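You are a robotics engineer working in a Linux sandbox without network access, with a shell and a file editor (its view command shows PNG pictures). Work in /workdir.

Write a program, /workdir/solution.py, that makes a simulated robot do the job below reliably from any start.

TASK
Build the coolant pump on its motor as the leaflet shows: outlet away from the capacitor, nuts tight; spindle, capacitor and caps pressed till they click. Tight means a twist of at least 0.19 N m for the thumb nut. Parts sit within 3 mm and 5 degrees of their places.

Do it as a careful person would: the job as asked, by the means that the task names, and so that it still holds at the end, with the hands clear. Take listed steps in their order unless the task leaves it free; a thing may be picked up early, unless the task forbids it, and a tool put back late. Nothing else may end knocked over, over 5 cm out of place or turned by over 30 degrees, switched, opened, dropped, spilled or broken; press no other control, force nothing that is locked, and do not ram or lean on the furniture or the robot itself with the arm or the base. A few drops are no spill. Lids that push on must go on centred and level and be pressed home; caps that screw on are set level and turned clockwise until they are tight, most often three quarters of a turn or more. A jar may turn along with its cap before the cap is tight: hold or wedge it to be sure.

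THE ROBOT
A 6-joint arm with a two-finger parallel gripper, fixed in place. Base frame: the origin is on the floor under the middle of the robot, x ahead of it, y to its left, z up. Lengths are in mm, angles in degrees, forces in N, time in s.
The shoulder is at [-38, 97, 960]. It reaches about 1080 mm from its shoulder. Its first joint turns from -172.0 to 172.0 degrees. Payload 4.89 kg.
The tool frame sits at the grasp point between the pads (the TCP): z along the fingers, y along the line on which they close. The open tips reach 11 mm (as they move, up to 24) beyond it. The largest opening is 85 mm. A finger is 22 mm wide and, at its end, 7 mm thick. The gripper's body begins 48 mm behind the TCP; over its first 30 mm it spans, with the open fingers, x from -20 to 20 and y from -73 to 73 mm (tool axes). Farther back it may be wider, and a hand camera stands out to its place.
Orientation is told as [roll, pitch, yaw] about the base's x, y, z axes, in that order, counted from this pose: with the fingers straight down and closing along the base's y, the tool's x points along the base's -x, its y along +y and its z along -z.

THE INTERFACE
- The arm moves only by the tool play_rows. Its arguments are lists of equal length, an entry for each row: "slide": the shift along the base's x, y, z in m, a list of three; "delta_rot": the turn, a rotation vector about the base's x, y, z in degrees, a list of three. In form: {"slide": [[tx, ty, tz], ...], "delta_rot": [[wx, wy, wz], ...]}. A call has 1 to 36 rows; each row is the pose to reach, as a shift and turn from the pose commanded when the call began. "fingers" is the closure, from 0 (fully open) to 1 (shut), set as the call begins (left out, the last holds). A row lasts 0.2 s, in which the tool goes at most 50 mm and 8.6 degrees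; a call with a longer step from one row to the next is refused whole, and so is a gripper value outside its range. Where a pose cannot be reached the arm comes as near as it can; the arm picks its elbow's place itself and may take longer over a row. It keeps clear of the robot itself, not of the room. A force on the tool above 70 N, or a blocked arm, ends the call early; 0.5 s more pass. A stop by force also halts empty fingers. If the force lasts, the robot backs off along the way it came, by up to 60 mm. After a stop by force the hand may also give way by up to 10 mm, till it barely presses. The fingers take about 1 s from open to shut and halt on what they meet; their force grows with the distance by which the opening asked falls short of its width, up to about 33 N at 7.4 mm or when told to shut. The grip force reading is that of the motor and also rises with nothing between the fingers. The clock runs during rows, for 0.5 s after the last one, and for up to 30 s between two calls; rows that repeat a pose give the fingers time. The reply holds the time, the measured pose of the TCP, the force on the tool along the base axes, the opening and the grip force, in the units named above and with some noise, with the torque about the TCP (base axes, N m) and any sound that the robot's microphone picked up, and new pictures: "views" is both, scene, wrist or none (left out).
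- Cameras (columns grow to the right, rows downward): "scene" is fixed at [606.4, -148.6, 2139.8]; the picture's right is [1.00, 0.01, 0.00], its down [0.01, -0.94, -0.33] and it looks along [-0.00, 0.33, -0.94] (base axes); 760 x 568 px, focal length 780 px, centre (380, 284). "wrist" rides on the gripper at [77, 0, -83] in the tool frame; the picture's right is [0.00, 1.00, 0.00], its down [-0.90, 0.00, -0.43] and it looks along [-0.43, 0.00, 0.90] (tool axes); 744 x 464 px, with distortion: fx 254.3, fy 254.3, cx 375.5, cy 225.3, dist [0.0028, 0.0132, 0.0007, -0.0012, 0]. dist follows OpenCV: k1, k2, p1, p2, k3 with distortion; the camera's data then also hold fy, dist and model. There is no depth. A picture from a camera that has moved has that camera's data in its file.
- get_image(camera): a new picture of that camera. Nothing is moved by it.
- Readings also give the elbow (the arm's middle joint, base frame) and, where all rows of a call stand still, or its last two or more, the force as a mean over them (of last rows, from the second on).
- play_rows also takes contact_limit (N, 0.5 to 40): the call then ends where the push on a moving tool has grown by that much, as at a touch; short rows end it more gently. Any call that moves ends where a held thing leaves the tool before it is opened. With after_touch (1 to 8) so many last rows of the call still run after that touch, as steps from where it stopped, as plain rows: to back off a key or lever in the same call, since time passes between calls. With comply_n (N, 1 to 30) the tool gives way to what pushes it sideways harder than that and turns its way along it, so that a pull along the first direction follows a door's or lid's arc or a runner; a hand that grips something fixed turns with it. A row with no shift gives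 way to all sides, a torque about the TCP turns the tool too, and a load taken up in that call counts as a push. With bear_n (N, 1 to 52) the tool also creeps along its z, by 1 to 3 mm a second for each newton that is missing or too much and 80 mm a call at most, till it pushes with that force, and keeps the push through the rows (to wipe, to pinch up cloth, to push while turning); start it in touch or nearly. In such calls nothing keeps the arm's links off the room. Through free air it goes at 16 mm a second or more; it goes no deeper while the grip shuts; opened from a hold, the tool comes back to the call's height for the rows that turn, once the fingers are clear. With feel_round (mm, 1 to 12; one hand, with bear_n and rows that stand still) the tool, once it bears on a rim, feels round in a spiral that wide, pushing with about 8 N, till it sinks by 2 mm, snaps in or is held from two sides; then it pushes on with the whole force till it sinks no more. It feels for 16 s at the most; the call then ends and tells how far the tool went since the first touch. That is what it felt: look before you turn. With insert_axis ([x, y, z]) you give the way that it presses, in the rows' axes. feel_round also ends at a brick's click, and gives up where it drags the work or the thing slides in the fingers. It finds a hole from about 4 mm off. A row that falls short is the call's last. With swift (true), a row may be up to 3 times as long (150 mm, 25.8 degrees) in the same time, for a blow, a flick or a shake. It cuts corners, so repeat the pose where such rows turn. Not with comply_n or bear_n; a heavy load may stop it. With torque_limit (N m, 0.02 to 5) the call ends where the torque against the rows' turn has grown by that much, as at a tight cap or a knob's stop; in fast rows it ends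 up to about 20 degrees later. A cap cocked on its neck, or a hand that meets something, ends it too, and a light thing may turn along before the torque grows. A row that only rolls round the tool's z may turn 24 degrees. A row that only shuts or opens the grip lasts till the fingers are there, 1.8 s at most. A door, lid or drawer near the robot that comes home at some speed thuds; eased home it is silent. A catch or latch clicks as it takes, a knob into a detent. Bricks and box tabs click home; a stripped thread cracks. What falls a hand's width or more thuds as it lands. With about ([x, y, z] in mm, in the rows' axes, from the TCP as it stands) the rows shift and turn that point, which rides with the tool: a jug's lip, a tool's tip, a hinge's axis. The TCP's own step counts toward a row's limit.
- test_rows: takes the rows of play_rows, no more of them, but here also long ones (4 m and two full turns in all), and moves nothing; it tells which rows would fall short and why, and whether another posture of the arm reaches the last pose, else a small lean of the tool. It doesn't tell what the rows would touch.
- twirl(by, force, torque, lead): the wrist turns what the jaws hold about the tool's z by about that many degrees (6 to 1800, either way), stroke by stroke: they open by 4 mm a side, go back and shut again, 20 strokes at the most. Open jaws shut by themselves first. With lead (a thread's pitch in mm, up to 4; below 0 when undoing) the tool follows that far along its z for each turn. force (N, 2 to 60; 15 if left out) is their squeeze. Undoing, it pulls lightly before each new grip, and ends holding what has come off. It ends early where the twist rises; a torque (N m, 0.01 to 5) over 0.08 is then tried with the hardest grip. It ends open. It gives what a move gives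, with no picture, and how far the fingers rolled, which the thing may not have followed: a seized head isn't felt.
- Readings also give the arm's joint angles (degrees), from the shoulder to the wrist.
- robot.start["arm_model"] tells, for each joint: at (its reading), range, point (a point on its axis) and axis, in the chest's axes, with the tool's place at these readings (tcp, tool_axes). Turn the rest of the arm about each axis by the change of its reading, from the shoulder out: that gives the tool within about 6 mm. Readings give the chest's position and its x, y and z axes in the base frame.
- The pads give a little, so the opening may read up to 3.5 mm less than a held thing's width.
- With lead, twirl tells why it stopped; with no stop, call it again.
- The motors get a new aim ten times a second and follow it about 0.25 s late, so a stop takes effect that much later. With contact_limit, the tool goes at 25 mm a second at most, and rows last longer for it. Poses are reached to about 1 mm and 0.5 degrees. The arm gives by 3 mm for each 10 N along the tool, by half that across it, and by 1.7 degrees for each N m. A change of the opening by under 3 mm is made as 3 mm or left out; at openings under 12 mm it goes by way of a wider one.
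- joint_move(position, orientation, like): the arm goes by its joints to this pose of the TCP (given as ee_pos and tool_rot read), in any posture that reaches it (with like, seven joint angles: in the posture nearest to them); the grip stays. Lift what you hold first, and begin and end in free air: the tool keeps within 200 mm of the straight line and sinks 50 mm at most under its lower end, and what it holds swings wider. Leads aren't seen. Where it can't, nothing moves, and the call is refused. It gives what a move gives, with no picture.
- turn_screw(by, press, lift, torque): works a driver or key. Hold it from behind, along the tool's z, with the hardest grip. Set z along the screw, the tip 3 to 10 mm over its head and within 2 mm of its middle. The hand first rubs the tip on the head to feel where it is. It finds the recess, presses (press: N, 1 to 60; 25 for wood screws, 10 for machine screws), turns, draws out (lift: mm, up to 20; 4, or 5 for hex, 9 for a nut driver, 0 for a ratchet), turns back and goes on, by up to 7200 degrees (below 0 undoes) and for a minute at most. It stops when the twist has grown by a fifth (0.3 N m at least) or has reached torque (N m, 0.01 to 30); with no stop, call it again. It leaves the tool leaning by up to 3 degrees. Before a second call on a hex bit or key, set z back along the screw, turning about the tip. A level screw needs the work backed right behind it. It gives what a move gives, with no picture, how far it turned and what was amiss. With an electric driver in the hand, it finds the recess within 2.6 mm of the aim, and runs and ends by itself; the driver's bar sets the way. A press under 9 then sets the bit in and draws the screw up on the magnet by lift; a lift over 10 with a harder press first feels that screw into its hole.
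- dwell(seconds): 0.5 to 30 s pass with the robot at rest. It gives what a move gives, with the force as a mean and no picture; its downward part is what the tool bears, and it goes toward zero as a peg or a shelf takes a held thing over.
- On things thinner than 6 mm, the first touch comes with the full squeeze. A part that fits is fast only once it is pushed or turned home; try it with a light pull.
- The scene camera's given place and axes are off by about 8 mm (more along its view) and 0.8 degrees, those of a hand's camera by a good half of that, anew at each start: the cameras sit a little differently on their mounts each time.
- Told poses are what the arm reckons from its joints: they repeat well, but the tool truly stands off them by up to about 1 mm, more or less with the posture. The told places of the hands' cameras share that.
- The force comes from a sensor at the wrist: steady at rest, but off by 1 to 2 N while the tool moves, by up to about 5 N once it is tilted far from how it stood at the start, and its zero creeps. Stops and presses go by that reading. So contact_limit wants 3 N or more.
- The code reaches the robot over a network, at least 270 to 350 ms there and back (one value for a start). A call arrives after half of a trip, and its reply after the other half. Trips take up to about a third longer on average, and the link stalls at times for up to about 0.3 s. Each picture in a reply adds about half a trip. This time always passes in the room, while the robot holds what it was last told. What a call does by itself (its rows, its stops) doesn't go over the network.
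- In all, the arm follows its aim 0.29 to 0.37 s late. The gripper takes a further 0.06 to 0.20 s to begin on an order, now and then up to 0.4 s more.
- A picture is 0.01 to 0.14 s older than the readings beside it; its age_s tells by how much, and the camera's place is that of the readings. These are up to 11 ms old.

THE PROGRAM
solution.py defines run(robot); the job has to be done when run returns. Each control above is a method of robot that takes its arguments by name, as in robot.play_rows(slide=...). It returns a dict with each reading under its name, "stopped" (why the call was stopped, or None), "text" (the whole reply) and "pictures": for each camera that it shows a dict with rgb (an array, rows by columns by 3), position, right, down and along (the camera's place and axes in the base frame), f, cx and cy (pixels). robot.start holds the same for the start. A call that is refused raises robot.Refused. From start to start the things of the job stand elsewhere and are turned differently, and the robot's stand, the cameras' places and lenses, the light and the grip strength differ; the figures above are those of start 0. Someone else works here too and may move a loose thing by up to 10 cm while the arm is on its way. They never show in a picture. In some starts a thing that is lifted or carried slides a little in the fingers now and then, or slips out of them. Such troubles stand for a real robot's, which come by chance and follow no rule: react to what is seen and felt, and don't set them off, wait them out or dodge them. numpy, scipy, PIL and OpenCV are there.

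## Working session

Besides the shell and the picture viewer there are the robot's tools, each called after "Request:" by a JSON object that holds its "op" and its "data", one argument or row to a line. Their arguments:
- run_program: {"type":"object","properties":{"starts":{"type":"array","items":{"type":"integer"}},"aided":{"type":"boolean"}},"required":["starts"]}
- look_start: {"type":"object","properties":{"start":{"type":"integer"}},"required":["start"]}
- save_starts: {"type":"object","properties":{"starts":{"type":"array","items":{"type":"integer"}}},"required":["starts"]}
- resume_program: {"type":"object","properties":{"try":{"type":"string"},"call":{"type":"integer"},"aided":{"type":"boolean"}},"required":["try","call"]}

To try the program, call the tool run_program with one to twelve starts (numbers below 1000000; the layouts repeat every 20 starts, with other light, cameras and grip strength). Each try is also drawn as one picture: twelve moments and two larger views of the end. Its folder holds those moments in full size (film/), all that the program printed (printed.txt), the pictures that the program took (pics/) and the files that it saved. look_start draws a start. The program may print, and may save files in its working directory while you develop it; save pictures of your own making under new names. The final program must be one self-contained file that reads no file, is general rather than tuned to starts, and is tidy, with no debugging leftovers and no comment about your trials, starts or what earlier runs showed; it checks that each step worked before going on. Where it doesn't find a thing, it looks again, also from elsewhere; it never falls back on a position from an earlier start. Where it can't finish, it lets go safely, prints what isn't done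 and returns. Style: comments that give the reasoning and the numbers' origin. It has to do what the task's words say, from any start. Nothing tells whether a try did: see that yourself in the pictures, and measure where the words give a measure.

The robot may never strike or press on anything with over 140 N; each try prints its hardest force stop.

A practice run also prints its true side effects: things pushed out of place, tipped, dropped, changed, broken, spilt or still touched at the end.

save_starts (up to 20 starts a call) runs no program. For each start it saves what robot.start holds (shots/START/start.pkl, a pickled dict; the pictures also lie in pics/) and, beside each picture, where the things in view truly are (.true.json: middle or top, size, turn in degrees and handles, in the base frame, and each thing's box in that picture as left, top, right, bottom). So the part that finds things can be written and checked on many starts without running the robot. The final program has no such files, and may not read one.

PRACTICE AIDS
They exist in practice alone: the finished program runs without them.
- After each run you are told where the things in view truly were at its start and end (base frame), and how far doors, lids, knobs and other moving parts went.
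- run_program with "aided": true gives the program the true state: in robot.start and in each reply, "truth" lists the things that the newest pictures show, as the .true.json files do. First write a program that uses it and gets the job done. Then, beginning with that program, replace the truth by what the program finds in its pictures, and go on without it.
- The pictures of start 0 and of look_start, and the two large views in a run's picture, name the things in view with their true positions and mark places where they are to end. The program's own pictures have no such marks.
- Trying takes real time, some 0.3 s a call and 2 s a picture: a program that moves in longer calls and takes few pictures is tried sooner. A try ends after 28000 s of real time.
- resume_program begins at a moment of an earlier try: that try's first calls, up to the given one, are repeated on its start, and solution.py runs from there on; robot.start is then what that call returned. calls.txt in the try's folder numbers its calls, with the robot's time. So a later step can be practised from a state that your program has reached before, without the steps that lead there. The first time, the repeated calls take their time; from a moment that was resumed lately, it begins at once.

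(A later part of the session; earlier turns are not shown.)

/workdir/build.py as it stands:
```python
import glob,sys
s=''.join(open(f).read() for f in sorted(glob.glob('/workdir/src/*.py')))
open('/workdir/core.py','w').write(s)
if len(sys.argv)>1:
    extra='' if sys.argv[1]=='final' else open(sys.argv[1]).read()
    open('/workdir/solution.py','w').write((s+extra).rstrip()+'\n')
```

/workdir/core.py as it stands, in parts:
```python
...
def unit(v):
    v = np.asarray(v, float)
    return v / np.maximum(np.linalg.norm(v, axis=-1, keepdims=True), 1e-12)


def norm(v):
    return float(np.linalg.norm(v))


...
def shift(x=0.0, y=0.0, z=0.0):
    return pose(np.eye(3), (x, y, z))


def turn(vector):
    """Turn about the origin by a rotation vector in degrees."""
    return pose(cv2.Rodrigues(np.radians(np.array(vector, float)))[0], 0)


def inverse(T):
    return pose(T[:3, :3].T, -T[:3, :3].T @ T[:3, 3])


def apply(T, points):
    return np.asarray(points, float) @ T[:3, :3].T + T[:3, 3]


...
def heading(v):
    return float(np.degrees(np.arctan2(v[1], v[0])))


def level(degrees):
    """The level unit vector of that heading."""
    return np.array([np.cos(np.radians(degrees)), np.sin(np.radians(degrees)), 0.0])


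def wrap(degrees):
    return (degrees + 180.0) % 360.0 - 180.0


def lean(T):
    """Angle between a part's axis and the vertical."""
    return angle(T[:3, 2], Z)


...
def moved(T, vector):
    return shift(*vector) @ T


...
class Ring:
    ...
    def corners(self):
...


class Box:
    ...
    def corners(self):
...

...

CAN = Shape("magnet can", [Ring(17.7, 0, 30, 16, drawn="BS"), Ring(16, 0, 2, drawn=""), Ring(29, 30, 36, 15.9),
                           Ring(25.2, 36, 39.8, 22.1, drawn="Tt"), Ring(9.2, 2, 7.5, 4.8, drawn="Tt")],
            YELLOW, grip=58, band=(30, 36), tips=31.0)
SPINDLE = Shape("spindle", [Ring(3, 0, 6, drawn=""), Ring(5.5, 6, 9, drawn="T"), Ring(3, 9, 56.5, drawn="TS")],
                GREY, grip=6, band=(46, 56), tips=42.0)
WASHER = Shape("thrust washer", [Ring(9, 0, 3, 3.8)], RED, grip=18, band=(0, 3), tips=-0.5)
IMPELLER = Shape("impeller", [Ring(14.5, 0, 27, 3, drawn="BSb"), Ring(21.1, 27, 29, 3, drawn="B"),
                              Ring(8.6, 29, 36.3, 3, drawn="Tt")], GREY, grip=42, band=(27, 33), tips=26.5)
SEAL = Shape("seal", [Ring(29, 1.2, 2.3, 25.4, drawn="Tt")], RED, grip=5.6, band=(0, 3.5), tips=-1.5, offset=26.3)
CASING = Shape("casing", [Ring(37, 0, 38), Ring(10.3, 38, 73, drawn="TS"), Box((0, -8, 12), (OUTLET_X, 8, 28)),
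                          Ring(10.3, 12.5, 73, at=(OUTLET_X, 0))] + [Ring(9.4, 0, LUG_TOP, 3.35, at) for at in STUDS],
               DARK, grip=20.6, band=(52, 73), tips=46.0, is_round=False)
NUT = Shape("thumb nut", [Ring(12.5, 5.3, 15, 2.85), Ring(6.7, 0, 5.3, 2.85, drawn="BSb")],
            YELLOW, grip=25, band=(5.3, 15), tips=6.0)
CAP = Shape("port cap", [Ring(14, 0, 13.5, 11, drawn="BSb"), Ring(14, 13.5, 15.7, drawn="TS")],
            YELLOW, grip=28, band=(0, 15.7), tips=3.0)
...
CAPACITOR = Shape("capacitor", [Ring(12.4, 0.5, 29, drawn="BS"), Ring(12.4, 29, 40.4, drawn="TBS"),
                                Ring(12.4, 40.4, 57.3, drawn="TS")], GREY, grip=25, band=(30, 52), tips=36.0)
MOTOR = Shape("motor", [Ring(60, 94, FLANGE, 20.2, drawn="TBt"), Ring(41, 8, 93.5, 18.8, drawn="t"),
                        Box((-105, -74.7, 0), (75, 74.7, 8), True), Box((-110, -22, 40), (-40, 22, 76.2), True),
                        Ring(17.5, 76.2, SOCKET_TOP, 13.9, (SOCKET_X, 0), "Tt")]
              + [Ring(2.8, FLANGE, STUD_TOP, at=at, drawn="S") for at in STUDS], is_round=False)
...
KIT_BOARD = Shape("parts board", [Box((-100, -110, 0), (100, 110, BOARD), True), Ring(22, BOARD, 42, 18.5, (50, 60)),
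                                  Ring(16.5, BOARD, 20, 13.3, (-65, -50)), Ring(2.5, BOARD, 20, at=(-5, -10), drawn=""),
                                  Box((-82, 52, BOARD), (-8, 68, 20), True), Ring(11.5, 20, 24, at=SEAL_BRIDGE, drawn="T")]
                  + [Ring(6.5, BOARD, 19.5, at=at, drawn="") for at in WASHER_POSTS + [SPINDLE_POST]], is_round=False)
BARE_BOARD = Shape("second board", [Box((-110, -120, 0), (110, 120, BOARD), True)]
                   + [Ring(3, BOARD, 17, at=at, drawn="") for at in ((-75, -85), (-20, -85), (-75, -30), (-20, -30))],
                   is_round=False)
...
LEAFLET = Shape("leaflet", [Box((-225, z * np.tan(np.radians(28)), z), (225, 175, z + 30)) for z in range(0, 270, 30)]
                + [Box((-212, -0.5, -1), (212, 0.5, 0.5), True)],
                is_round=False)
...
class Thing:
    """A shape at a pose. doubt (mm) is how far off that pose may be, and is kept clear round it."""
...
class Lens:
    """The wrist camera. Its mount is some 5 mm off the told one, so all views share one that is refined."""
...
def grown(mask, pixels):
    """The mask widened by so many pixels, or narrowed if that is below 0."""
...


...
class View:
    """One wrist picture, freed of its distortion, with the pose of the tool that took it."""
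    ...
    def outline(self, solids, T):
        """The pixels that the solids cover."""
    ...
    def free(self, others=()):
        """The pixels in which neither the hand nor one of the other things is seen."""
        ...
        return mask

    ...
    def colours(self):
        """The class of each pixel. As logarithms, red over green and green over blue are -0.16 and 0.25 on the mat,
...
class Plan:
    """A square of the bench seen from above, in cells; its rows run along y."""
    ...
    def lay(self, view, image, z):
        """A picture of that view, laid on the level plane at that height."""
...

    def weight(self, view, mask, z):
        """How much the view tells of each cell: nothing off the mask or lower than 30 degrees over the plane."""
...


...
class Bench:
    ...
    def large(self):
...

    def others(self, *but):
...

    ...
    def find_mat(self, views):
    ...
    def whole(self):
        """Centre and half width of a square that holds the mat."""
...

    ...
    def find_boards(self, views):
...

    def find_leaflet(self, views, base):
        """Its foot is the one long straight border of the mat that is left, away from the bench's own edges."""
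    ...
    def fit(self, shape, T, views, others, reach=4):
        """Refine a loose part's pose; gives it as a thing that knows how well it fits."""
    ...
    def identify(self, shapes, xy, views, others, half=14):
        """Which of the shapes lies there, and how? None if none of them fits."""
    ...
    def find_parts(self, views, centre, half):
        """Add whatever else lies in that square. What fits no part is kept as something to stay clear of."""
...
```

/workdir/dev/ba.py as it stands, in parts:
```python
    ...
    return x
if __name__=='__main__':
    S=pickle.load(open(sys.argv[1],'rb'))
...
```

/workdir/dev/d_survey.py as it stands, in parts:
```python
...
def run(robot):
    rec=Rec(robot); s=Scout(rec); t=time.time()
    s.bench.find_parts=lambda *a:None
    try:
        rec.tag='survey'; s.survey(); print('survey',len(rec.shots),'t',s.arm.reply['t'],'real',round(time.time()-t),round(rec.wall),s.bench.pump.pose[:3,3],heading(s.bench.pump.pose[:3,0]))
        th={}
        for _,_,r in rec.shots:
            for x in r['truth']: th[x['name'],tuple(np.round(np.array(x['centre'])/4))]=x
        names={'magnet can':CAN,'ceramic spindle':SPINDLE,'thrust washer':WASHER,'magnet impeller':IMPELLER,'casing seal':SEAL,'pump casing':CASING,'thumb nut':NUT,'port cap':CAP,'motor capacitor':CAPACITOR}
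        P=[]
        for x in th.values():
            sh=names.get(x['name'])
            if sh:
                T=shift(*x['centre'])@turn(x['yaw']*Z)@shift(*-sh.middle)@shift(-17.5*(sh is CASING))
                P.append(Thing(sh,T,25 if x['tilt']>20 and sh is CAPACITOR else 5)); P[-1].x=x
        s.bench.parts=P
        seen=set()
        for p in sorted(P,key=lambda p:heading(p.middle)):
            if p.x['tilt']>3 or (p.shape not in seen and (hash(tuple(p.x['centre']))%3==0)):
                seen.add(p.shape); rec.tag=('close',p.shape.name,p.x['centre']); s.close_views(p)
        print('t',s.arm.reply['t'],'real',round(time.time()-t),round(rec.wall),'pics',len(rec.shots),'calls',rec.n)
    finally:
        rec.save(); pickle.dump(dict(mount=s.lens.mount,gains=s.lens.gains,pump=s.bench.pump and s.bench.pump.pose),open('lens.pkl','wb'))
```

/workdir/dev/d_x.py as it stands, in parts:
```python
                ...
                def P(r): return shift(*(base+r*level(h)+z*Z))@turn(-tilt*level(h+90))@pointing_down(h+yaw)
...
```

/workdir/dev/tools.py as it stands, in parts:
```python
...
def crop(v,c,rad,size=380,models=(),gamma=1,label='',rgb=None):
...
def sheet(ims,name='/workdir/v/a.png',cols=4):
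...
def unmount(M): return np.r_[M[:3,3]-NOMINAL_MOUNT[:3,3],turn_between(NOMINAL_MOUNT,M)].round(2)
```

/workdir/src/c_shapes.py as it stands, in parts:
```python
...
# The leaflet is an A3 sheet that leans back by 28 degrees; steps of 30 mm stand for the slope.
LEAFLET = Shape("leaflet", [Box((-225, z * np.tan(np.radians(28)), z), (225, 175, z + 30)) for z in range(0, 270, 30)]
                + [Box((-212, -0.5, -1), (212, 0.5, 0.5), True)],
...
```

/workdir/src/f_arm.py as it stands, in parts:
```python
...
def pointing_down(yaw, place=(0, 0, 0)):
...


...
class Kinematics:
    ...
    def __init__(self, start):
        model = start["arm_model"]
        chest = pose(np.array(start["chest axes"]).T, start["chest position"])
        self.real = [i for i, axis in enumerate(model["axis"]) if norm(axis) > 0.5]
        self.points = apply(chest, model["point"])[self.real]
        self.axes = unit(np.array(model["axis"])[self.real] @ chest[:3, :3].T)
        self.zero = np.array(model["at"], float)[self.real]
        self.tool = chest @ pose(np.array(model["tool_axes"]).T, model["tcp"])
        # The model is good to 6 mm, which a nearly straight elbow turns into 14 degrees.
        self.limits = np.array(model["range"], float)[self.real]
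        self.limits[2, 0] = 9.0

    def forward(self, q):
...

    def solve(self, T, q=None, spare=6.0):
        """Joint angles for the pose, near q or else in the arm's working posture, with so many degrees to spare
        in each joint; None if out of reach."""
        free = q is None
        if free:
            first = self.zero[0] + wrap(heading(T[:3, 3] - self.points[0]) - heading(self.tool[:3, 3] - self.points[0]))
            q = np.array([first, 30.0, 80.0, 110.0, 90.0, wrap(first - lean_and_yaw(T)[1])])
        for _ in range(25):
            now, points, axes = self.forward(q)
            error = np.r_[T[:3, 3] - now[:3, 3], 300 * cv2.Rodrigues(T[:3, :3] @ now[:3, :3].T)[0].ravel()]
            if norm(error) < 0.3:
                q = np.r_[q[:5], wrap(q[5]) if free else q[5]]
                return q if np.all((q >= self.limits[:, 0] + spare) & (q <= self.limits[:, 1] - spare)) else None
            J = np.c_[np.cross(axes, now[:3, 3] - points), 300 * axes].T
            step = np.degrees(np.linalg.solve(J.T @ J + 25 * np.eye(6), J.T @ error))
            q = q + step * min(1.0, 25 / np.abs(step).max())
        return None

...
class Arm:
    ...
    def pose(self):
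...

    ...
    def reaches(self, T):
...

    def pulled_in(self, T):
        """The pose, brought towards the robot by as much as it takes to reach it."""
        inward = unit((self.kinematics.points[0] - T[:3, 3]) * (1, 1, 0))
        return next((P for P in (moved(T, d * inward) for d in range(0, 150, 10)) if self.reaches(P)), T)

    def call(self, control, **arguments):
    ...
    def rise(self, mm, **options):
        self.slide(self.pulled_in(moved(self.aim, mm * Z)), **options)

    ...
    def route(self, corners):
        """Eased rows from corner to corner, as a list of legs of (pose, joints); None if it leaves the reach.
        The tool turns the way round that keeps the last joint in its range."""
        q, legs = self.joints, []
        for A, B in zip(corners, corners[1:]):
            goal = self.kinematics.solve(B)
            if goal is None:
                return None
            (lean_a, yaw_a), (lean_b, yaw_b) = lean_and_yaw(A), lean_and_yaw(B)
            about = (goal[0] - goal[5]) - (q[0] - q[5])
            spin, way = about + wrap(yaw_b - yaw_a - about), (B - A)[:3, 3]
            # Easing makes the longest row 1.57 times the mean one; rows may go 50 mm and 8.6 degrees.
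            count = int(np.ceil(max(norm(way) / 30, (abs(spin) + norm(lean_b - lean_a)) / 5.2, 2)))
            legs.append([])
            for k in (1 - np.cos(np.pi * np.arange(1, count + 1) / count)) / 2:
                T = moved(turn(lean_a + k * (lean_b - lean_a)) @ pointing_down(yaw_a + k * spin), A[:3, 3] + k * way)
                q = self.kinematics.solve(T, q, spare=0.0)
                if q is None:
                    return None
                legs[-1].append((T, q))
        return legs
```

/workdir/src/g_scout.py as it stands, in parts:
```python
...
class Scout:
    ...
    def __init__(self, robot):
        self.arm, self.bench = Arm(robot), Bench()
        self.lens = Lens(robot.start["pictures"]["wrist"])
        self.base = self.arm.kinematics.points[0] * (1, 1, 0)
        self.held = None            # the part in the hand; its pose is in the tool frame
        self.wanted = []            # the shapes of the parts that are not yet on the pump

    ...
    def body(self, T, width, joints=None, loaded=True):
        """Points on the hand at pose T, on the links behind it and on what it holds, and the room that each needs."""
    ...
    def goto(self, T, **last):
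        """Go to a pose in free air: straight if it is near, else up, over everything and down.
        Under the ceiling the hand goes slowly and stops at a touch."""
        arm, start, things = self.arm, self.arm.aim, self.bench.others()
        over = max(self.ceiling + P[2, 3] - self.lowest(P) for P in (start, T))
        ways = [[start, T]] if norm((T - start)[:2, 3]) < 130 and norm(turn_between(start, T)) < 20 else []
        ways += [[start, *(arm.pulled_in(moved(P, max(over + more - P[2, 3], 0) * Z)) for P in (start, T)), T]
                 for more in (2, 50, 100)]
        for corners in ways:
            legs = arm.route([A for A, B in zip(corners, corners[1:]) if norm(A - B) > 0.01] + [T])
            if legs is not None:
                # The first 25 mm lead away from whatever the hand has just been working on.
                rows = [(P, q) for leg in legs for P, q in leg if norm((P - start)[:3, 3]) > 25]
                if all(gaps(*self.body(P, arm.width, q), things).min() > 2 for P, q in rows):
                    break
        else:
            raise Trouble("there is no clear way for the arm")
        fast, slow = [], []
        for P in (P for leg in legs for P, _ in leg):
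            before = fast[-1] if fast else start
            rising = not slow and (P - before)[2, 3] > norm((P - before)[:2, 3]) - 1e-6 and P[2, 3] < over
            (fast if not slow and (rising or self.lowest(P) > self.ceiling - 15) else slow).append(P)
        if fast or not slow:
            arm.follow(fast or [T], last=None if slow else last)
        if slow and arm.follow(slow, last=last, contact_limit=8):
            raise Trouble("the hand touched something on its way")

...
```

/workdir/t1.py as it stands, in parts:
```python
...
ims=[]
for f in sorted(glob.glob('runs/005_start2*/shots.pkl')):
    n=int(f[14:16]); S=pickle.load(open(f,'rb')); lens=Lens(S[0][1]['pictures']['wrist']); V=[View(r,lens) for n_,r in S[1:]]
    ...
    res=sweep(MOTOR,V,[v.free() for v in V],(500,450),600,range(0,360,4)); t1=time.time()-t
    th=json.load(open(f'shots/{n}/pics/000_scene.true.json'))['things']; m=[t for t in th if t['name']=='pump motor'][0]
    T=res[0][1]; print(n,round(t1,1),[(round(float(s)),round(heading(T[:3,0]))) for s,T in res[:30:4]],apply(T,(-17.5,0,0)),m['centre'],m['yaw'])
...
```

```bash
cd /workdir; python3 - <<'E'
p='src/f_arm.py'; s=open(p).read()
s=s.replace('''        # The model is good to 6 mm, which a nearly straight elbow turns into 14 degrees.
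        self.limits = np.array(model["range"], float)[self.real]
        self.limits[2, 0] = 9.0
''','''        # With the upper arm leaning back by over 17 degrees, or the elbow bent by over 157, the arm meets the robot's
        # body. The model is good to 6 mm, which a nearly straight elbow turns into 14 degrees.
        self.limits = np.array(model["range"], float)[self.real] + (6, -6)
        self.limits[1, 0], self.limits[2] = -14.5, (15.0, 154.0)
''').replace('''    def solve(self, T, q=None, spare=6.0):
        """Joint angles for the pose, near q or else in the arm's working posture, with so many degrees to spare
        in each joint; None if out of reach."""''','''    def solve(self, T, q=None, leeway=0.0):
        """Joint angles for the pose, near q or else in the arm's working posture; None if one of them is out of
        its range by more than the leeway."""''').replace("self.limits[:, 0] + spare) & (q <= self.limits[:, 1] - spare)","self.limits[:, 0] - leeway) & (q <= self.limits[:, 1] + leeway)").replace("spare=0.0","leeway=3.0")
s=s.replace('''    def pulled_in(self, T):
        """The pose, brought towards the robot by as much as it takes to reach it."""
        inward = unit((self.kinematics.points[0] - T[:3, 3]) * (1, 1, 0))
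        return next((P for P in (moved(T, d * inward) for d in range(0, 150, 10)) if self.reaches(P)), T)
''','''    def outward(self, place):
        """The level way from the first joint's axis to that place."""
        return (place - self.kinematics.points[0]) * (1, 1, 0)

    def within_reach(self, T):
        """The pose, brought towards the middle of the arm's reach (600 mm out) by as much as it takes."""
        out = self.outward(T[:3, 3])
        way = unit(out) * np.sign(600 - norm(out))
        return next((P for P in (moved(T, d * way) for d in range(0, 200, 10)) if self.reaches(P)), T)
''').replace("self.pulled_in","self.within_reach")
s=s.replace('''            count = int(np.ceil(max(norm(way) / 30,''','''            nearest = min(norm(self.outward(A[:3, 3])), norm(self.outward(B[:3, 3])), 480)
            count = int(np.ceil(max(norm(way) / 27,''')
s=s.replace('''                T = moved(turn(lean_a + k * (lean_b - lean_a)) @ pointing_down(yaw_a + k * spin), A[:3, 3] + k * way)
''','''                out = self.outward(A[:3, 3] + k * way)
                place = A[:3, 3] + k * way + unit(out) * max(nearest - norm(out), 0)       # round the robot's body
                T = moved(turn(lean_a + k * (lean_b - lean_a)) @ pointing_down(yaw_a + k * spin), place)
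''')
open(p,'w').write(s)
p='src/g_scout.py'; s=open(p).read(); s=s.replace('pulled_in','within_reach'); open(p,'w').write(s)
E
python3 build.py
cat > dev/survey_test.py <<'E'
from dev.tools import *
import glob,json,time
np.set_printoptions(precision=1,suppress=True,linewidth=160)
NAMES={'magnet can':CAN,'ceramic spindle':SPINDLE,'thrust washer':WASHER,'magnet impeller':IMPELLER,'casing seal':SEAL,'pump casing':CASING,'thumb nut':NUT,'port cap':CAP,'motor capacitor':CAPACITOR}
def mid(p): return apply(p.pose,p.shape.middle+((17.5,0,0) if p.shape is CASING else 0))
def compare(parts,th):
    out=[]; used=set()
    for t in th:
        sh=NAMES.get(t['name'])
        if sh is None: continue
        p=min(parts,key=lambda p:norm(mid(p)[:2]-t['centre'][:2])); d=norm(mid(p)-t['centre'])
        if d>20: out.append(f"MISSING {t['name']} {t['centre']} {t['tilt']}"); continue
        used.add(id(p))
        if p.shape is not sh or d>3 or abs(lean(p.pose)-t['tilt'])>8: out.append(f"{t['name']} {t['centre']} tilt {t['tilt']} -> {p.shape.name} d={d:.1f} lean {lean(p.pose):.0f} share {p.share:.2f} ev {p.evidence:.0f}")
    out+=[f"extra {p.shape.name} {p.middle} r={p.shape.radius:.0f} {p.share:.2f} {p.evidence:.0f}" for p in parts if id(p) not in used]
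    return out
def topdown(V,b,label=''):
    plan=Plan((500,450),650,2.6)
    W=[plan.weight(v,v.free(),745)**4 for v in V]; im=(sum(plan.lay(v,v.image,745)*w[...,None] for v,w in zip(V,W))/(sum(W)+1e-12)[...,None])[:,:,::-1].clip(0,255).astype('u1').copy()
    px=lambda P:((P[:,:2]-plan.corner)/plan.cell).round().astype('i4')
    cv2.polylines(im,[px(b.outline[:,0])],True,(255,255,0),1)
    for t in b.others():
        for s in t.shape.solids[:3]: cv2.polylines(im,[cv2.convexHull(px(apply(t.pose,s.corners())))],True,(255,0,255) if t.shape.name!='something' else (0,0,255),1)
    im=im[::-1].copy(); cv2.putText(im,str(label),(3,14),0,.5,(0,0,255),1); return im
def load(n):
    f=[f for f in glob.glob(f'runs/02[012]_start{n}')][0]
    S=pickle.load(open(f+'/shots.pkl','rb')); L=pickle.load(open(f+'/lens.pkl','rb'))
    lens=Lens(S[0][2]['pictures']['wrist']); lens.mount=L['mount']; lens.gains=L['gains']
    V=[View(r,lens) for t,_,r in S if t=='survey' and r['ee_pos'][2]>1040]
    b=Bench(); b.pump=Thing(MOTOR,L['pump'],1); 
    try: b.outline,bs,lf=pickle.load(open(f+'/large.pkl','rb')); b.boards=[Thing({KIT_BOARD.name:KIT_BOARD,BARE_BOARD.name:BARE_BOARD}[k],T,1.) for k,T in bs]; b.kit=b.boards[0]; b.leaflet=Thing(LEAFLET,lf,4.)
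    except FileNotFoundError:
        b.find_mat(V); b.find_boards(V); b.find_leaflet(V,np.array([60,0])); pickle.dump((b.outline,[(x.shape.name,x.pose) for x in b.boards],b.leaflet.pose),open(f+'/large.pkl','wb'))
    th=json.load(open(f'shots/{n}/pics/000_scene.true.json'))['things']
    for _,_,r in S:
        for t in r['truth']:
            if not any(u['name']==t['name'] and norm(np.array(u['centre'])-t['centre'])<5 for u in th): th.append(t)
    return S,lens,V,b,th
ALL=[n for n in range(20) if n!=12]
def one(n):
    cv2.setNumThreads(1)
    S,lens,V,b,th=load(n); t=time.time(); b.wanted=[CAN,SPINDLE,WASHER,IMPELLER,WASHER,SEAL,CASING]+[NUT]*4+[CAP]*2+[CAPACITOR]
    b.find_stock(V); b.find_parts(V,*b.whole())
    return f"{n} {time.time()-t:.0f}s\n"+'\n'.join('    '+x for x in compare(b.parts,th)),topdown(V,b,n)
if __name__=='__main__':
    import multiprocessing as mp
    ims=[]
    with mp.Pool(2) as P:
        for s,im in P.imap(one,[int(a) for a in sys.argv[1:]] or ALL): print(s,flush=True); ims.append(im)
    sheet(ims[:12],cols=min(4,len(ims)))
    if ims[12:]: sheet(ims[12:],'/workdir/v/b.png',cols=4)
E
cat > dev/t0.py <<'E'
from dev.survey_test import *
import multiprocessing as mp
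def f(n):
    cv2.setNumThreads(1)
    S,lens,V,b,th=load(n); out=f'{n} mount {unmount(lens.mount)} '
    for t in th:
        if t['name']=='parts board':
            p=min(b.boards,key=lambda p:norm(p.pose[:2,3]-t['centre'][:2])); out+=f"| {p.shape.name} {p.pose[:2,3]-t['centre'][:2]} {wrap(heading(p.pose[:3,0])-t['yaw']):.1f} "
        if t['name']=='leaflet': out+=f"| leaflet {apply(inverse(b.leaflet.pose),t['centre'])} {wrap(heading(b.leaflet.pose[:3,0])-t['yaw']):.1f} {t['size']}"
        if t['name'] not in NAMES and t['name'] not in('parts board','leaflet','pump motor'): out+=f"| {t['name'][:6]} r{np.hypot(t['centre'][0]-60,t['centre'][1]):.0f}"+(str(t['size']) if n==0 else '')
    return out
with mp.Pool(2) as P:
    for s in P.imap(f,ALL): print(s)
E
python3 -m dev.t0
```

```text
0 mount [-0.2 -0.3  4.1  0.4  0.7 -0.5] | parts board [ 0.  -0.7] 0.1 | second board [-1.1 -0.2] 0.1 | leaflet [ -6.5  92.9 133. ] -0.4 [420.0, 193.0, 265.0]
1 mount [ 1.4  2.2  0.  -0.5 -0.   0.1] | second board [-1.8 -1.7] -179.8 | parts board [-0.7 -1.6] 0.1 | stock  r1019| leaflet [  0.2  94.8 133. ] -0.4 [420.0, 193.0, 265.0]
2 mount [ 0.7  1.  -0.9  0.7  0.7 -0. ] | parts board [-0.5 -2.1] 0.1 | second board [-2.  -0.6] -179.9 | leaflet [  2.9  95.1 133. ] 0.1 [420.0, 193.0, 265.0]
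3 mount [-1.  -1.1  2.3  0.2  0.2  0.6] | second board [-0.9 -0.6] -179.5 | parts board [ 0.2 -0.5] -0.4 | leaflet [ -0.4  93.3 133. ] -0.1 [420.0, 193.0, 265.0]
4 mount [-7.2  1.9  5.9 -0.1  0.1  0.2] | parts board [-0.8 -0.6] 0.1 | second board [-1.6 -0.7] -0.5 | leaflet [ -2.9  93.9 133. ] 0.3 [420.0, 193.0, 265.0]
5 mount [-2.3  0.3  0.5 -0.1  0.3 -0.2] | second board [-1.5 -1.2] 179.8 | leaflet [  0.2  95.  133. ] 0.3 [420.0, 193.0, 265.0]| parts board [ 0.1 -1.6] 0.1 
6 mount [ 1.  -1.1  2.4  0.  -0.3 -0.2] | second board [-0.2 -1.3] 179.9 | parts board [ 0.7 -0.8] 0.5 | leaflet [ -0.1  92.2 133. ] -0.1 [420.0, 193.0, 265.0]
7 mount [-7.6 -4.4 10.8  0.2  0.3 -0.3] | parts board [-1.7 -1.7] 0.4 | second board [-3.8 -0.6] -179.3 | leaflet [  0.1  96.6 133. ] -0.4 [420.0, 193.0, 265.0]
8 mount [ 0.2  3.  10.5  0.3  0.6 -0.1] | second board [-2.4 -0.6] -0.1 | leaflet [ -2.3  94.2 133. ] -0.4 [420.0, 193.0, 265.0]| parts board [-1.2 -1. ] -0.0 | stock  r1043
9 mount [ 4.8  3.  -5.7  0.  -0.   0.4] | parts board [-0.2 -0.8] -0.4 | second board [-1.3  0.3] 180.0 | leaflet [  2.1  93.2 133. ] -0.2 [420.0, 193.0, 265.0]
10 mount [ 3.7 -3.3 -1.   0.3  0.5 -0.5] | parts board [-0.4 -1.2] 0.2 | leaflet [ -5.   93.7 133. ] 0.3 [420.0, 193.0, 265.0]| second board [-1.1 -0.7] -0.1 | stock  r1109
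11 mount [-4.5 -6.5 10.6  0.1  0.8  0.1] | second board [-1.3 -0.2] -0.4 | parts board [-0.3 -0.6] 0.2 | leaflet [ -1.2  94.4 133. ] -0.1 [420.0, 193.0, 265.0]| stock  r1043
13 mount [ 3.3 -1.7 -2.3  0.6  0.1 -0.2] | parts board [-0.1  0.3] 0.3 | second board [-0.9 -0.5] 0.3 | leaflet [ -2.1  92.5 133. ] 0.3 [420.0, 193.0, 265.0]
14 mount [ 0.1  5.8  3.6 -0.1  0.2 -0.2] | second board [-1.6 -1.3] 179.7 | parts board [-0.7 -1.2] 0.2 | leaflet [ -0.7  95.1 133. ] -0.1 [420.0, 193.0, 265.0]
15 mount [-0.1 -1.8 -3.2  0.2  0.2  0.1] | second board [-1.1 -0.8] -0.5 | parts board [-0.5  0.1] 0.0 | leaflet [ -2.1  93.2 133. ] 0.3 [420.0, 193.0, 265.0]
16 mount [ 2.1 -2.9 -6.   0.4  0.7  0.5] | second board [-1.9 -0.9] -180.0 | parts board [-0.6 -1.4] 0.0 
17 mount [-2.2  1.6 -0.  -0.2  0.8  0.1] | second board [-2.1 -0.8] 180.0 | leaflet [  2.2  94.8 133. ] 0.1 [420.0, 193.0, 265.0]| parts board [-0.4 -1.1] 0.3 
18 mount [-2.  -6.2 -0.9 -0.3  0.5  0.1] | parts board [ 0.3 -3.1] 0.5 | second board [-0.5 -2.6] -179.8 | leaflet [ -0.5  96.2 133. ] -0.2 [420.0, 193.0, 265.0]| stock  r1089
19 mount [ 0.7  0.7 -6.3 -0.2 -0.1  0.4] | second board [-2.1  0.9] 180.0 | parts board [-1.6 -1.1] 0.3 | leaflet [ -3.9  95.  133. ] 0.3 [420.0, 193.0, 265.0]
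```

```bash
cd /workdir; python3 - <<'E'
p='src/c_shapes.py'; s=open(p).read()
s=s.replace("(225, 175, z + 30)","(225, 195, z + 30)")
open(p,'w').write(s)
E
python3 build.py; cat > dev/close_test.py <<'E'
from dev.survey_test import *
import multiprocessing as mp
def groups(S,lens):
    G={}
    for t,_,r in S:
        if t!='survey': G.setdefault((t[1],tuple(t[2])),[]).append(r)
    return [(k,[View(r,lens) for r in v]) for k,v in G.items()]
def f(n):
    cv2.setNumThreads(1)
    S,lens,V,b,th=load(n); out=[]; ims=[]
    for (name,c),W in groups(S,lens):
        sh=NAMES[[k for k,v in NAMES.items() if v.name==name][0]]; t=[t for t in th if tuple(t['centre'])==c][0]; t0=time.time()
        xy=np.array(c[:2])+(2,-2)-(17.5*level(t['yaw'])[:2] if sh is CASING else 0)
        if sh in (WASHER,SEAL,SPINDLE): p=b.fit(sh,shift(*xy,c[2])@shift(*-sh.middle),W,b.others())
        else: p=b.identify([NUT,CAP] if sh in (NUT,CAP) else [sh],xy,W,b.others(),half=8)
        if p is None: out.append(f'{n} {name} {c} tilt {t["tilt"]} NONE'); ims.append(crop(W[-1],c,sh.radius*1.3,160,label=f'{n} none')); continue
        cl=np.concatenate([v.colours[grown(v.outline(sh.solids,p.pose),-1)&v.free(b.others())] for v in W])
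        out.append(f"{name:13} {n:2} tilt {t['tilt']:3} lean {lean(p.pose):5.1f} {'' if p.shape is sh else 'WRONG '+p.shape.name} d={mid(p)-c} low {apply(p.pose,sh.hull)[:,2].min():.1f} sh {p.share:.2f} ev {p.evidence:.0f} col {(np.bincount(cl,minlength=5)*100//len(cl))} {time.time()-t0:.1f}s")
        ims.append(crop(W[0],p.middle,sh.radius*1.3,160,[(p.shape.solids,p.pose)],label=f'{n} {t["tilt"]}'))
    return out,ims
if __name__=='__main__':
    O=[];I=[]
    with mp.Pool(2) as P:
        for o,i in P.imap(f,[int(a) for a in sys.argv[1:]] or ALL): O+=o; I+=i
    k=sorted(range(len(O)),key=lambda i:O[i]); open('v/close.txt','w').write('\n'.join(O[i] for i in k)); pickle.dump([I[i] for i in k],open('v/close.pkl','wb'))
    print('\n'.join(O[i] for i in k))
E
time python3 -m dev.close_test
```

```text
1 casing (449.0, 218.0, 781.0) tilt 10 NONE
4 casing (758.0, 258.0, 784.0) tilt 9 NONE
capacitor      0 tilt  90 lean  88.7  d=[-0.2  0.   0.3] low 739.4 sh 0.59 ev 135 col [ 8 80 11  0  0] 0.8s
capacitor      1 tilt  90 lean  88.1  d=[-0.6  0.7  0.2] low 739.0 sh 0.61 ev 154 col [ 8 75 16  0  0] 1.0s
capacitor      2 tilt  90 lean  88.3  d=[0.7 0.2 0.3] low 739.2 sh 0.60 ev 139 col [ 9 75 15  0  0] 0.9s
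capacitor      3 tilt  90 lean  88.1  d=[ 0.5  0.7 -0.2] low 748.6 sh 0.55 ev 75 col [15 79  5  0  0] 0.8s
capacitor      4 tilt  90 lean  87.2  d=[0.3 0.1 0.5] low 738.8 sh 0.58 ev 134 col [ 5 78 16  0  0] 0.8s
capacitor      5 tilt  90 lean  87.5  d=[0.5 0.3 0.3] low 738.8 sh 0.61 ev 151 col [10 70 18  0  0] 0.9s
capacitor      6 tilt  90 lean  89.1  d=[ 0.4 -0.2  0.8] low 750.1 sh 0.66 ev 181 col [10 88  0  0  0] 1.0s
capacitor      7 tilt  90 lean  89.6  d=[-0.6 -0.3  0.3] low 739.9 sh 0.64 ev 191 col [ 7 76 15  0  0] 0.7s
capacitor      8 tilt  90 lean  88.4  d=[ 0.7 -0.1 -0. ] low 738.9 sh 0.60 ev 135 col [11 72 16  0  0] 1.2s
capacitor      9 tilt  90 lean  87.7  d=[ 0.4  0.9 -0.4] low 738.2 sh 0.59 ev 140 col [ 7 78 14  0  0] 0.9s
capacitor     10 tilt  90 lean  86.1  d=[ 0.6  0.4 -0.5] low 738.4 sh 0.49 ev 32 col [14 73 12  0  0] 0.6s
capacitor     11 tilt  90 lean  88.0  d=[0.3 0.  0.7] low 749.4 sh 0.54 ev 79 col [11 88  0  0  0] 0.9s
capacitor     13 tilt  90 lean  89.0  d=[-0.6  0.1  0.7] low 750.0 sh 0.71 ev 246 col [ 4 95  0  0  0] 0.9s
capacitor     14 tilt 102 lean 101.3  d=[-0.4 -0.9  0.6] low 741.0 sh 0.67 ev 222 col [ 4 80 14  0  0] 0.9s
capacitor     15 tilt  90 lean  87.5  d=[-0.  -0.4 -0.1] low 748.5 sh 0.57 ev 132 col [ 6 86  7  0  0] 0.9s
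capacitor     16 tilt  90 lean  88.2  d=[-0.1 -0.4  0.1] low 739.0 sh 0.63 ev 164 col [12 71 16  0  0] 0.7s
capacitor     17 tilt  90 lean  89.7  d=[-0.7 -1.  -0. ] low 740.6 sh 0.67 ev 200 col [ 6 73 19  0  0] 0.9s
capacitor     18 tilt  90 lean  87.9  d=[ 0.5 -1.6  0.5] low 749.2 sh 0.61 ev 137 col [13 75 10  0  0] 1.1s
capacitor     19 tilt  90 lean  89.1  d=[-0.3 -0.5 -0.4] low 739.9 sh 0.64 ev 153 col [14 70 14  0  0] 0.7s
casing         5 tilt   0 lean   0.3  d=[ 21.9 -12.1  -0.9] low 749.3 sh 0.57 ev 645 col [ 8  3 86  1  0] 1.0s
casing         8 tilt   8 lean   7.9  d=[19.5 29.3  0.4] low 739.7 sh 0.55 ev 515 col [18  1 80  0  0] 0.9s
casing        10 tilt   0 lean   0.1  d=[ 0.   0.1 -0.4] low 750.0 sh 0.62 ev 990 col [ 1 18 79  0  0] 1.1s
casing        13 tilt   9 lean   8.1  d=[-28.5  20.1   4.5] low 740.6 sh 0.57 ev 798 col [ 1  4 94  0  0] 1.0s
casing        14 tilt   0 lean   0.3  d=[-0.3 -0.4 -0.2] low 750.0 sh 0.68 ev 1241 col [ 0  1 97  0  0] 0.9s
impeller       0 tilt   0 lean   0.4  d=[ 0.1  0.6 -0.3] low 739.5 sh 0.78 ev 177 col [ 0 98  1  0  0] 0.9s
impeller       1 tilt   0 lean   0.1  d=[-0.1  0.1 -0.2] low 739.6 sh 0.77 ev 170 col [ 0 97  2  0  0] 0.6s
impeller       3 tilt   0 lean   0.5  d=[-0.3  0.8 -0.3] low 739.4 sh 0.75 ev 160 col [ 0 98  0  0  0] 0.7s
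impeller       8 tilt  76 lean  72.3  d=[-0.4 -0.3  0.5] low 739.3 sh 0.58 ev 113 col [ 0 98  1  0  0] 1.0s
impeller      10 tilt   0 lean   1.2  d=[ 0.3 -0.6 -0.5] low 739.1 sh 0.75 ev 155 col [ 0 99  0  0  0] 0.7s
impeller      18 tilt   0 lean   0.2  d=[ 0.7 -1.2 -0.6] low 739.2 sh 0.75 ev 155 col [ 0 97  0  1  0] 0.7s
impeller      19 tilt   0 lean   0.2  d=[-0.3  0.7 -0.1] low 739.7 sh 0.81 ev 190 col [ 0 98  1  0  0] 0.7s
magnet can     3 tilt   0 lean   0.3  d=[ 0.1 -0.3 -0.2] low 739.7 sh 0.53 ev 284 col [ 0  0  2 97  0] 0.9s
magnet can     5 tilt  69 lean  69.7  d=[ 0.6 -0.2  1.3] low 740.8 sh 0.51 ev 212 col [ 0  1  0 97  0] 0.9s
magnet can     8 tilt   0 lean   0.3  d=[ 0.2  0.2 -0.4] low 739.6 sh 0.57 ev 364 col [ 0  0  5 94  0] 0.8s
magnet can     9 tilt  68 lean  70.8  d=[-0.8 -1.1  0.5] low 739.7 sh 0.53 ev 210 col [ 0  1  0 97  0] 1.2s
magnet can    11 tilt   0 lean   0.4  d=[ 0.2 -0.   0.3] low 740.3 sh 0.58 ev 388 col [ 0  0  3 96  0] 0.8s
magnet can    13 tilt   0 lean   0.2  d=[-0.4  0.   0.2] low 740.3 sh 0.65 ev 528 col [ 0  0  5 94  0] 1.4s
magnet can    14 tilt   0 lean   0.4  d=[-0.1  0.3  0.1] low 740.1 sh 0.60 ev 437 col [ 0  1  3 95  0] 1.2s
magnet can    15 tilt   0 lean   0.2  d=[ 0.   0.5 -0.4] low 739.6 sh 0.63 ev 498 col [ 0  2  3 94  0] 0.9s
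port cap       0 tilt  33 lean  32.1  d=[ 0.4  0.8 -0. ] low 739.9 sh 0.70 ev 139 col [  0   0   0 100   0] 1.8s
port cap       1 tilt 180 lean 179.2  d=[ 0.1 -0.1  0.3] low 740.2 sh 0.75 ev 236 col [  0   0   0 100   0] 1.4s
port cap       2 tilt   0 lean   1.0  d=[ 0.2  0.3 -0.8] low 749.1 sh 0.75 ev 125 col [  0   0   0 100   0] 1.5s
port cap       3 tilt   0 lean   0.6  d=[ 0.5  0.4 -1. ] low 739.0 sh 0.81 ev 191 col [  0   0   0 100   0] 1.2s
port cap       4 tilt 180 lean 179.9  d=[0.  0.4 0.3] low 740.4 sh 0.74 ev 232 col [  0   0   0 100   0] 2.3s
port cap       5 tilt  28 lean  27.4  d=[-0.6  0.2 -0.9] low 739.7 sh 0.73 ev 155 col [  0   0   0 100   0] 1.8s
port cap       6 tilt  33 lean  32.2  d=[0.9 0.  0. ] low 739.9 sh 0.82 ev 192 col [  0   0   0 100   0] 1.7s
port cap       7 tilt   0 lean   0.3  d=[ 0.1  0.4 -0.3] low 739.8 sh 0.83 ev 200 col [  0   0   0 100   0] 1.1s
port cap       8 tilt  32 lean  30.6  d=[-0.3  0.1 -0.6] low 739.6 sh 0.74 ev 158 col [  0   0   0 100   0] 1.9s
port cap       9 tilt  26 lean  24.9  d=[-0.   0.3 -0.6] low 739.4 sh 0.80 ev 176 col [  0   0   0 100   0] 1.8s
port cap      10 tilt   0 lean   1.2  d=[ 0.5  0.5 -0.9] low 738.9 sh 0.77 ev 171 col [  0   0   0 100   0] 1.2s
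port cap      11 tilt   0 lean   0.2  d=[ 0.1 -0.3 -0.4] low 739.7 sh 0.84 ev 205 col [  0   0   0 100   0] 1.1s
port cap      13 tilt   0 lean   0.4  d=[ 0.5 -0.4 -0.5] low 749.5 sh 0.81 ev 141 col [0 0 0 0 0] 2.0s
port cap      14 tilt  26 lean  25.6  d=[-0.8 -0.4 -0.4] low 739.5 sh 0.77 ev 176 col [  0   0   0 100   0] 2.0s
port cap      14 tilt  31 lean  30.1  d=[ 0.3 -0.7 -0.6] low 739.6 sh 0.79 ev 175 col [  0   0   0 100   0] 2.2s
port cap      18 tilt   0 lean   0.7  d=[ 0.1 -1.4 -0.6] low 739.4 sh 0.83 ev 202 col [  0   0   0 100   0] 1.2s
seal           0 tilt   0 lean   1.9  d=[ 2.5 -2.1 -0. ] low 761.1 sh 0.30 ev -103 col [0 0 0 0 0] 0.1s
seal           1 tilt   0 lean   7.8  d=[ 2.7 -2.7  1.4] low 759.5 sh 0.30 ev -98 col [0 0 0 0 0] 0.1s
seal           5 tilt   0 lean   2.0  d=[ 2.6 -2.3 -0.6] low 760.5 sh 0.26 ev -139 col [0 0 0 0 0] 0.1s
seal           8 tilt   0 lean   2.0  d=[ 2.8 -2.1 -0.3] low 760.7 sh 0.28 ev -125 col [0 0 0 0 0] 0.1s
seal           9 tilt   0 lean   2.2  d=[ 2.6 -2.2 -0.2] low 760.7 sh 0.28 ev -125 col [0 0 0 0 0] 0.1s
seal          10 tilt   0 lean   1.3  d=[ 2.4 -2.1  0.8] low 762.2 sh 0.28 ev -127 col [0 0 0 0 0] 0.1s
seal          13 tilt   0 lean  12.0  d=[ 1.9 -2.2 -1.1] low 755.0 sh 0.43 ev 32 col [0 0 0 0 0] 0.1s
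spindle        4 tilt   0 lean   0.0  d=[ 0.5 -0.1  0.1] low 753.9 sh 0.54 ev 61 col [0 0 0 0 0] 0.1s
spindle        5 tilt   0 lean   0.4  d=[ 0.2 -0.9 -0.3] low 753.4 sh 0.52 ev 54 col [0 0 0 0 0] 0.1s
spindle        9 tilt   0 lean   0.2  d=[-0.2  0.4 -0.6] low 753.1 sh 0.56 ev 71 col [0 0 0 0 0] 0.1s
spindle       10 tilt   0 lean   0.1  d=[-0.2  0.1  0.3] low 754.0 sh 0.41 ev 3 col [0 0 0 0 0] 0.1s
spindle       11 tilt   0 lean   0.1  d=[ 0.5 -0.   0.1] low 753.8 sh 0.59 ev 84 col [0 0 0 0 0] 0.1s
spindle       13 tilt   0 lean   0.2  d=[ 0.5  0.3 -0.3] low 753.4 sh 0.67 ev 117 col [0 0 0 0 0] 0.1s
spindle       14 tilt   0 lean   0.2  d=[-0.   0.2  0.1] low 753.9 sh 0.60 ev 89 col [0 0 0 0 0] 0.1s
spindle       15 tilt   0 lean   7.4  d=[ 2.2 -1.4 -3.7] low 749.9 sh 0.27 ev -51 col [0 0 0 0 0] 0.1s
thrust washer  0 tilt   0 lean  10.6  d=[ 0.4 -1.  -0.3] low 757.6 sh 0.32 ev -26 col [0 0 0 0 0] 0.1s
thrust washer  1 tilt   0 lean   1.4  d=[-0.4 -0.6  0.3] low 759.6 sh 0.70 ev 103 col [0 0 0 0 0] 0.1s
thrust washer  4 tilt   0 lean   0.4  d=[ 0.2 -0.4  0.5] low 759.9 sh 0.75 ev 119 col [0 0 0 0 0] 0.1s
thrust washer  5 tilt   0 lean   2.1  d=[-0.1 -0.1 -0. ] low 759.1 sh 0.74 ev 116 col [0 0 0 0 0] 0.1s
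thrust washer  7 tilt   0 lean   7.5  d=[0.2 0.3 0.4] low 758.8 sh 0.66 ev 85 col [0 0 0 0 0] 0.1s
thrust washer  8 tilt   0 lean   0.7  d=[0.3 0.5 0.2] low 759.6 sh 0.76 ev 124 col [0 0 0 0 0] 0.1s
thrust washer  9 tilt   0 lean   6.4  d=[ 0.  -0.2 -0.7] low 757.8 sh 0.73 ev 112 col [0 0 0 0 0] 0.1s
thrust washer 11 tilt   0 lean   4.9  d=[ 1.2 -0.3  0.4] low 759.1 sh 0.32 ev -28 col [0 0 0 0 0] 0.1s
thrust washer 13 tilt   0 lean   5.1  d=[0.6 0.3 0.7] low 759.4 sh 0.79 ev 134 col [0 0 0 0 0] 0.1s
thrust washer 15 tilt   0 lean   0.8  d=[-0.2 -0.4  0.3] low 759.7 sh 0.83 ev 146 col [0 0 0 0 0] 0.1s
thrust washer 16 tilt   0 lean   8.6  d=[ 3.  -3.5  1.7] low 759.9 sh 0.23 ev -57 col [0 0 0 0 0] 0.1s
thrust washer 17 tilt   0 lean   2.7  d=[-0.3  0.   0.2] low 759.2 sh 0.72 ev 110 col [0 0 0 0 0] 0.1s
thrust washer 19 tilt   0 lean  17.8  d=[ 0.6 -0.7 -0.4] low 756.4 sh 0.36 ev -15 col [0 0 0 0 0] 0.1s
thumb nut      0 tilt  90 lean  89.1  d=[0.4 0.4 0.1] low 739.7 sh 0.62 ev 121 col [ 0  0  7 91  0] 2.0s
thumb nut      2 tilt   0 lean   0.8  d=[ 0.2 -0.3  0.7] low 750.1 sh 0.70 ev 137 col [0 0 0 0 0] 1.6s
thumb nut      3 tilt  54 lean  55.2  d=[-0.4 -0.  -0.2] low 740.3 sh 0.54 ev 75 col [ 0  6  1 91  0] 1.9s
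thumb nut      3 tilt  55 lean  55.3  d=[0.2 1.  0.4] low 739.9 sh 0.59 ev 98 col [ 0  5  1 92  0] 1.8s
thumb nut      5 tilt   0 lean   2.0  d=[0.3 0.1 0.3] low 739.6 sh 0.72 ev 148 col [ 0  0  7 92  0] 1.5s
thumb nut      6 tilt   0 lean   0.5  d=[-0.1 -0.1  1.4] low 740.9 sh 0.76 ev 165 col [ 0  1  5 93  0] 1.0s
thumb nut      7 tilt 180 lean   1.1  d=[ 0.1 -0.2 -4.2] low 735.2 sh 0.71 ev 141 col [ 0  0  8 91  0] 1.2s
thumb nut      8 tilt   0 lean   2.3  d=[-0.1  0.2  0.3] low 739.5 sh 0.76 ev 164 col [ 0  0  4 94  0] 1.5s
thumb nut      9 tilt   0 lean   0.1  d=[0.  0.2 0.1] low 749.6 sh 0.74 ev 156 col [0 0 0 0 0] 1.7s
thumb nut     11 tilt   0 lean   0.7  d=[0.2 0.4 1.2] low 740.6 sh 0.71 ev 141 col [ 0  0  6 92  0] 1.2s
thumb nut     13 tilt   0 lean   0.8  d=[0.6 0.6 0.5] low 740.0 sh 0.76 ev 166 col [ 0  0  7 91  0] 2.1s
thumb nut     14 tilt  55 lean  53.5  d=[0.1 0.2 0.4] low 740.1 sh 0.69 ev 134 col [ 0  0  4 94  0] 1.7s
thumb nut     15 tilt   0 lean   0.2  d=[0.2 0.2 0.3] low 749.8 sh 0.79 ev 181 col [0 0 0 0 0] 1.6s
thumb nut     15 tilt   8 lean   8.0  d=[-0.4  0.   0.4] low 750.1 sh 0.76 ev 168 col [0 0 0 0 0] 1.8s
thumb nut     17 tilt   0 lean   0.6  d=[ 0.6 -0.3  0.7] low 750.2 sh 0.72 ev 146 col [0 0 0 0 0] 1.7s
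thumb nut     18 tilt   0 lean   2.2  d=[-0.9 -0.7  0.3] low 739.5 sh 0.66 ev 121 col [ 0  2  5 92  0] 2.1s
thumb nut     19 tilt   0 lean   0.4  d=[0.8 0.9 0.5] low 749.9 sh 0.73 ev 152 col [0 0 0 0 0] 1.7s/workdir/dev/close_test.py:18: RuntimeWarning: divide by zero encountered in floor_divide
  out.append(f"{name:13} {n:2} tilt {t['tilt']:3} lean {lean(p.pose):5.1f} {'' if p.shape is sh else 'WRONG '+p.shape.name} d={mid(p)-c} low {apply(p.pose,sh.hull)[:,2].min():.1f} sh {p.share:.2f} ev {p.evidence:.0f} col {(np.bincount(cl,minlength=5)*100//len(cl))} {time.time()-t0:.1f}s")
/workdir/dev/close_test.py:18: RuntimeWarning: divide by zero encountered in floor_divide
  out.append(f"{name:13} {n:2} tilt {t['tilt']:3} lean {lean(p.pose):5.1f} {'' if p.shape is sh else 'WRONG '+p.shape.name} d={mid(p)-c} low {apply(p.pose,sh.hull)[:,2].min():.1f} sh {p.share:.2f} ev {p.evidence:.0f} col {(np.bincount(cl,minlength=5)*100//len(cl))} {time.time()-t0:.1f}s")

real	0m50.513s
user	1m36.749s
sys	0m1.646s
```

```bash
cd /workdir; cat > dev/t0.py <<'E'
from dev.close_test import *
ims=[]
for n,want in ((1,'casing'),(5,'casing'),(8,'casing'),(7,'thumb nut'),(0,'seal'),(0,'capacitor')):
    S,lens,V,b,th=load(n)
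    for (name,c),W in groups(S,lens):
        if name==want:
            t=[t for t in th if tuple(t['centre'])==c][0]; sh=NAMES[t['name']]
            if want=='thumb nut' and t['tilt']<100: continue
            T=shift(*c)@turn(t['yaw']*Z)@turn(t['tilt']*Y)@shift(*-sh.middle)@shift(-17.5*(sh is CASING))
            for v in (W[0],W[2]): ims.append(crop(v,c,sh.radius*1.1,300,[(sh.solids,T)] if v is W[0] and sh is not CAPACITOR else [],gamma=.6 if sh is CASING else 1,label=f'{n} {t["yaw"]}'))
sheet(ims,cols=4)
E
python3 -m dev.t0
```

```text
(no output)
```

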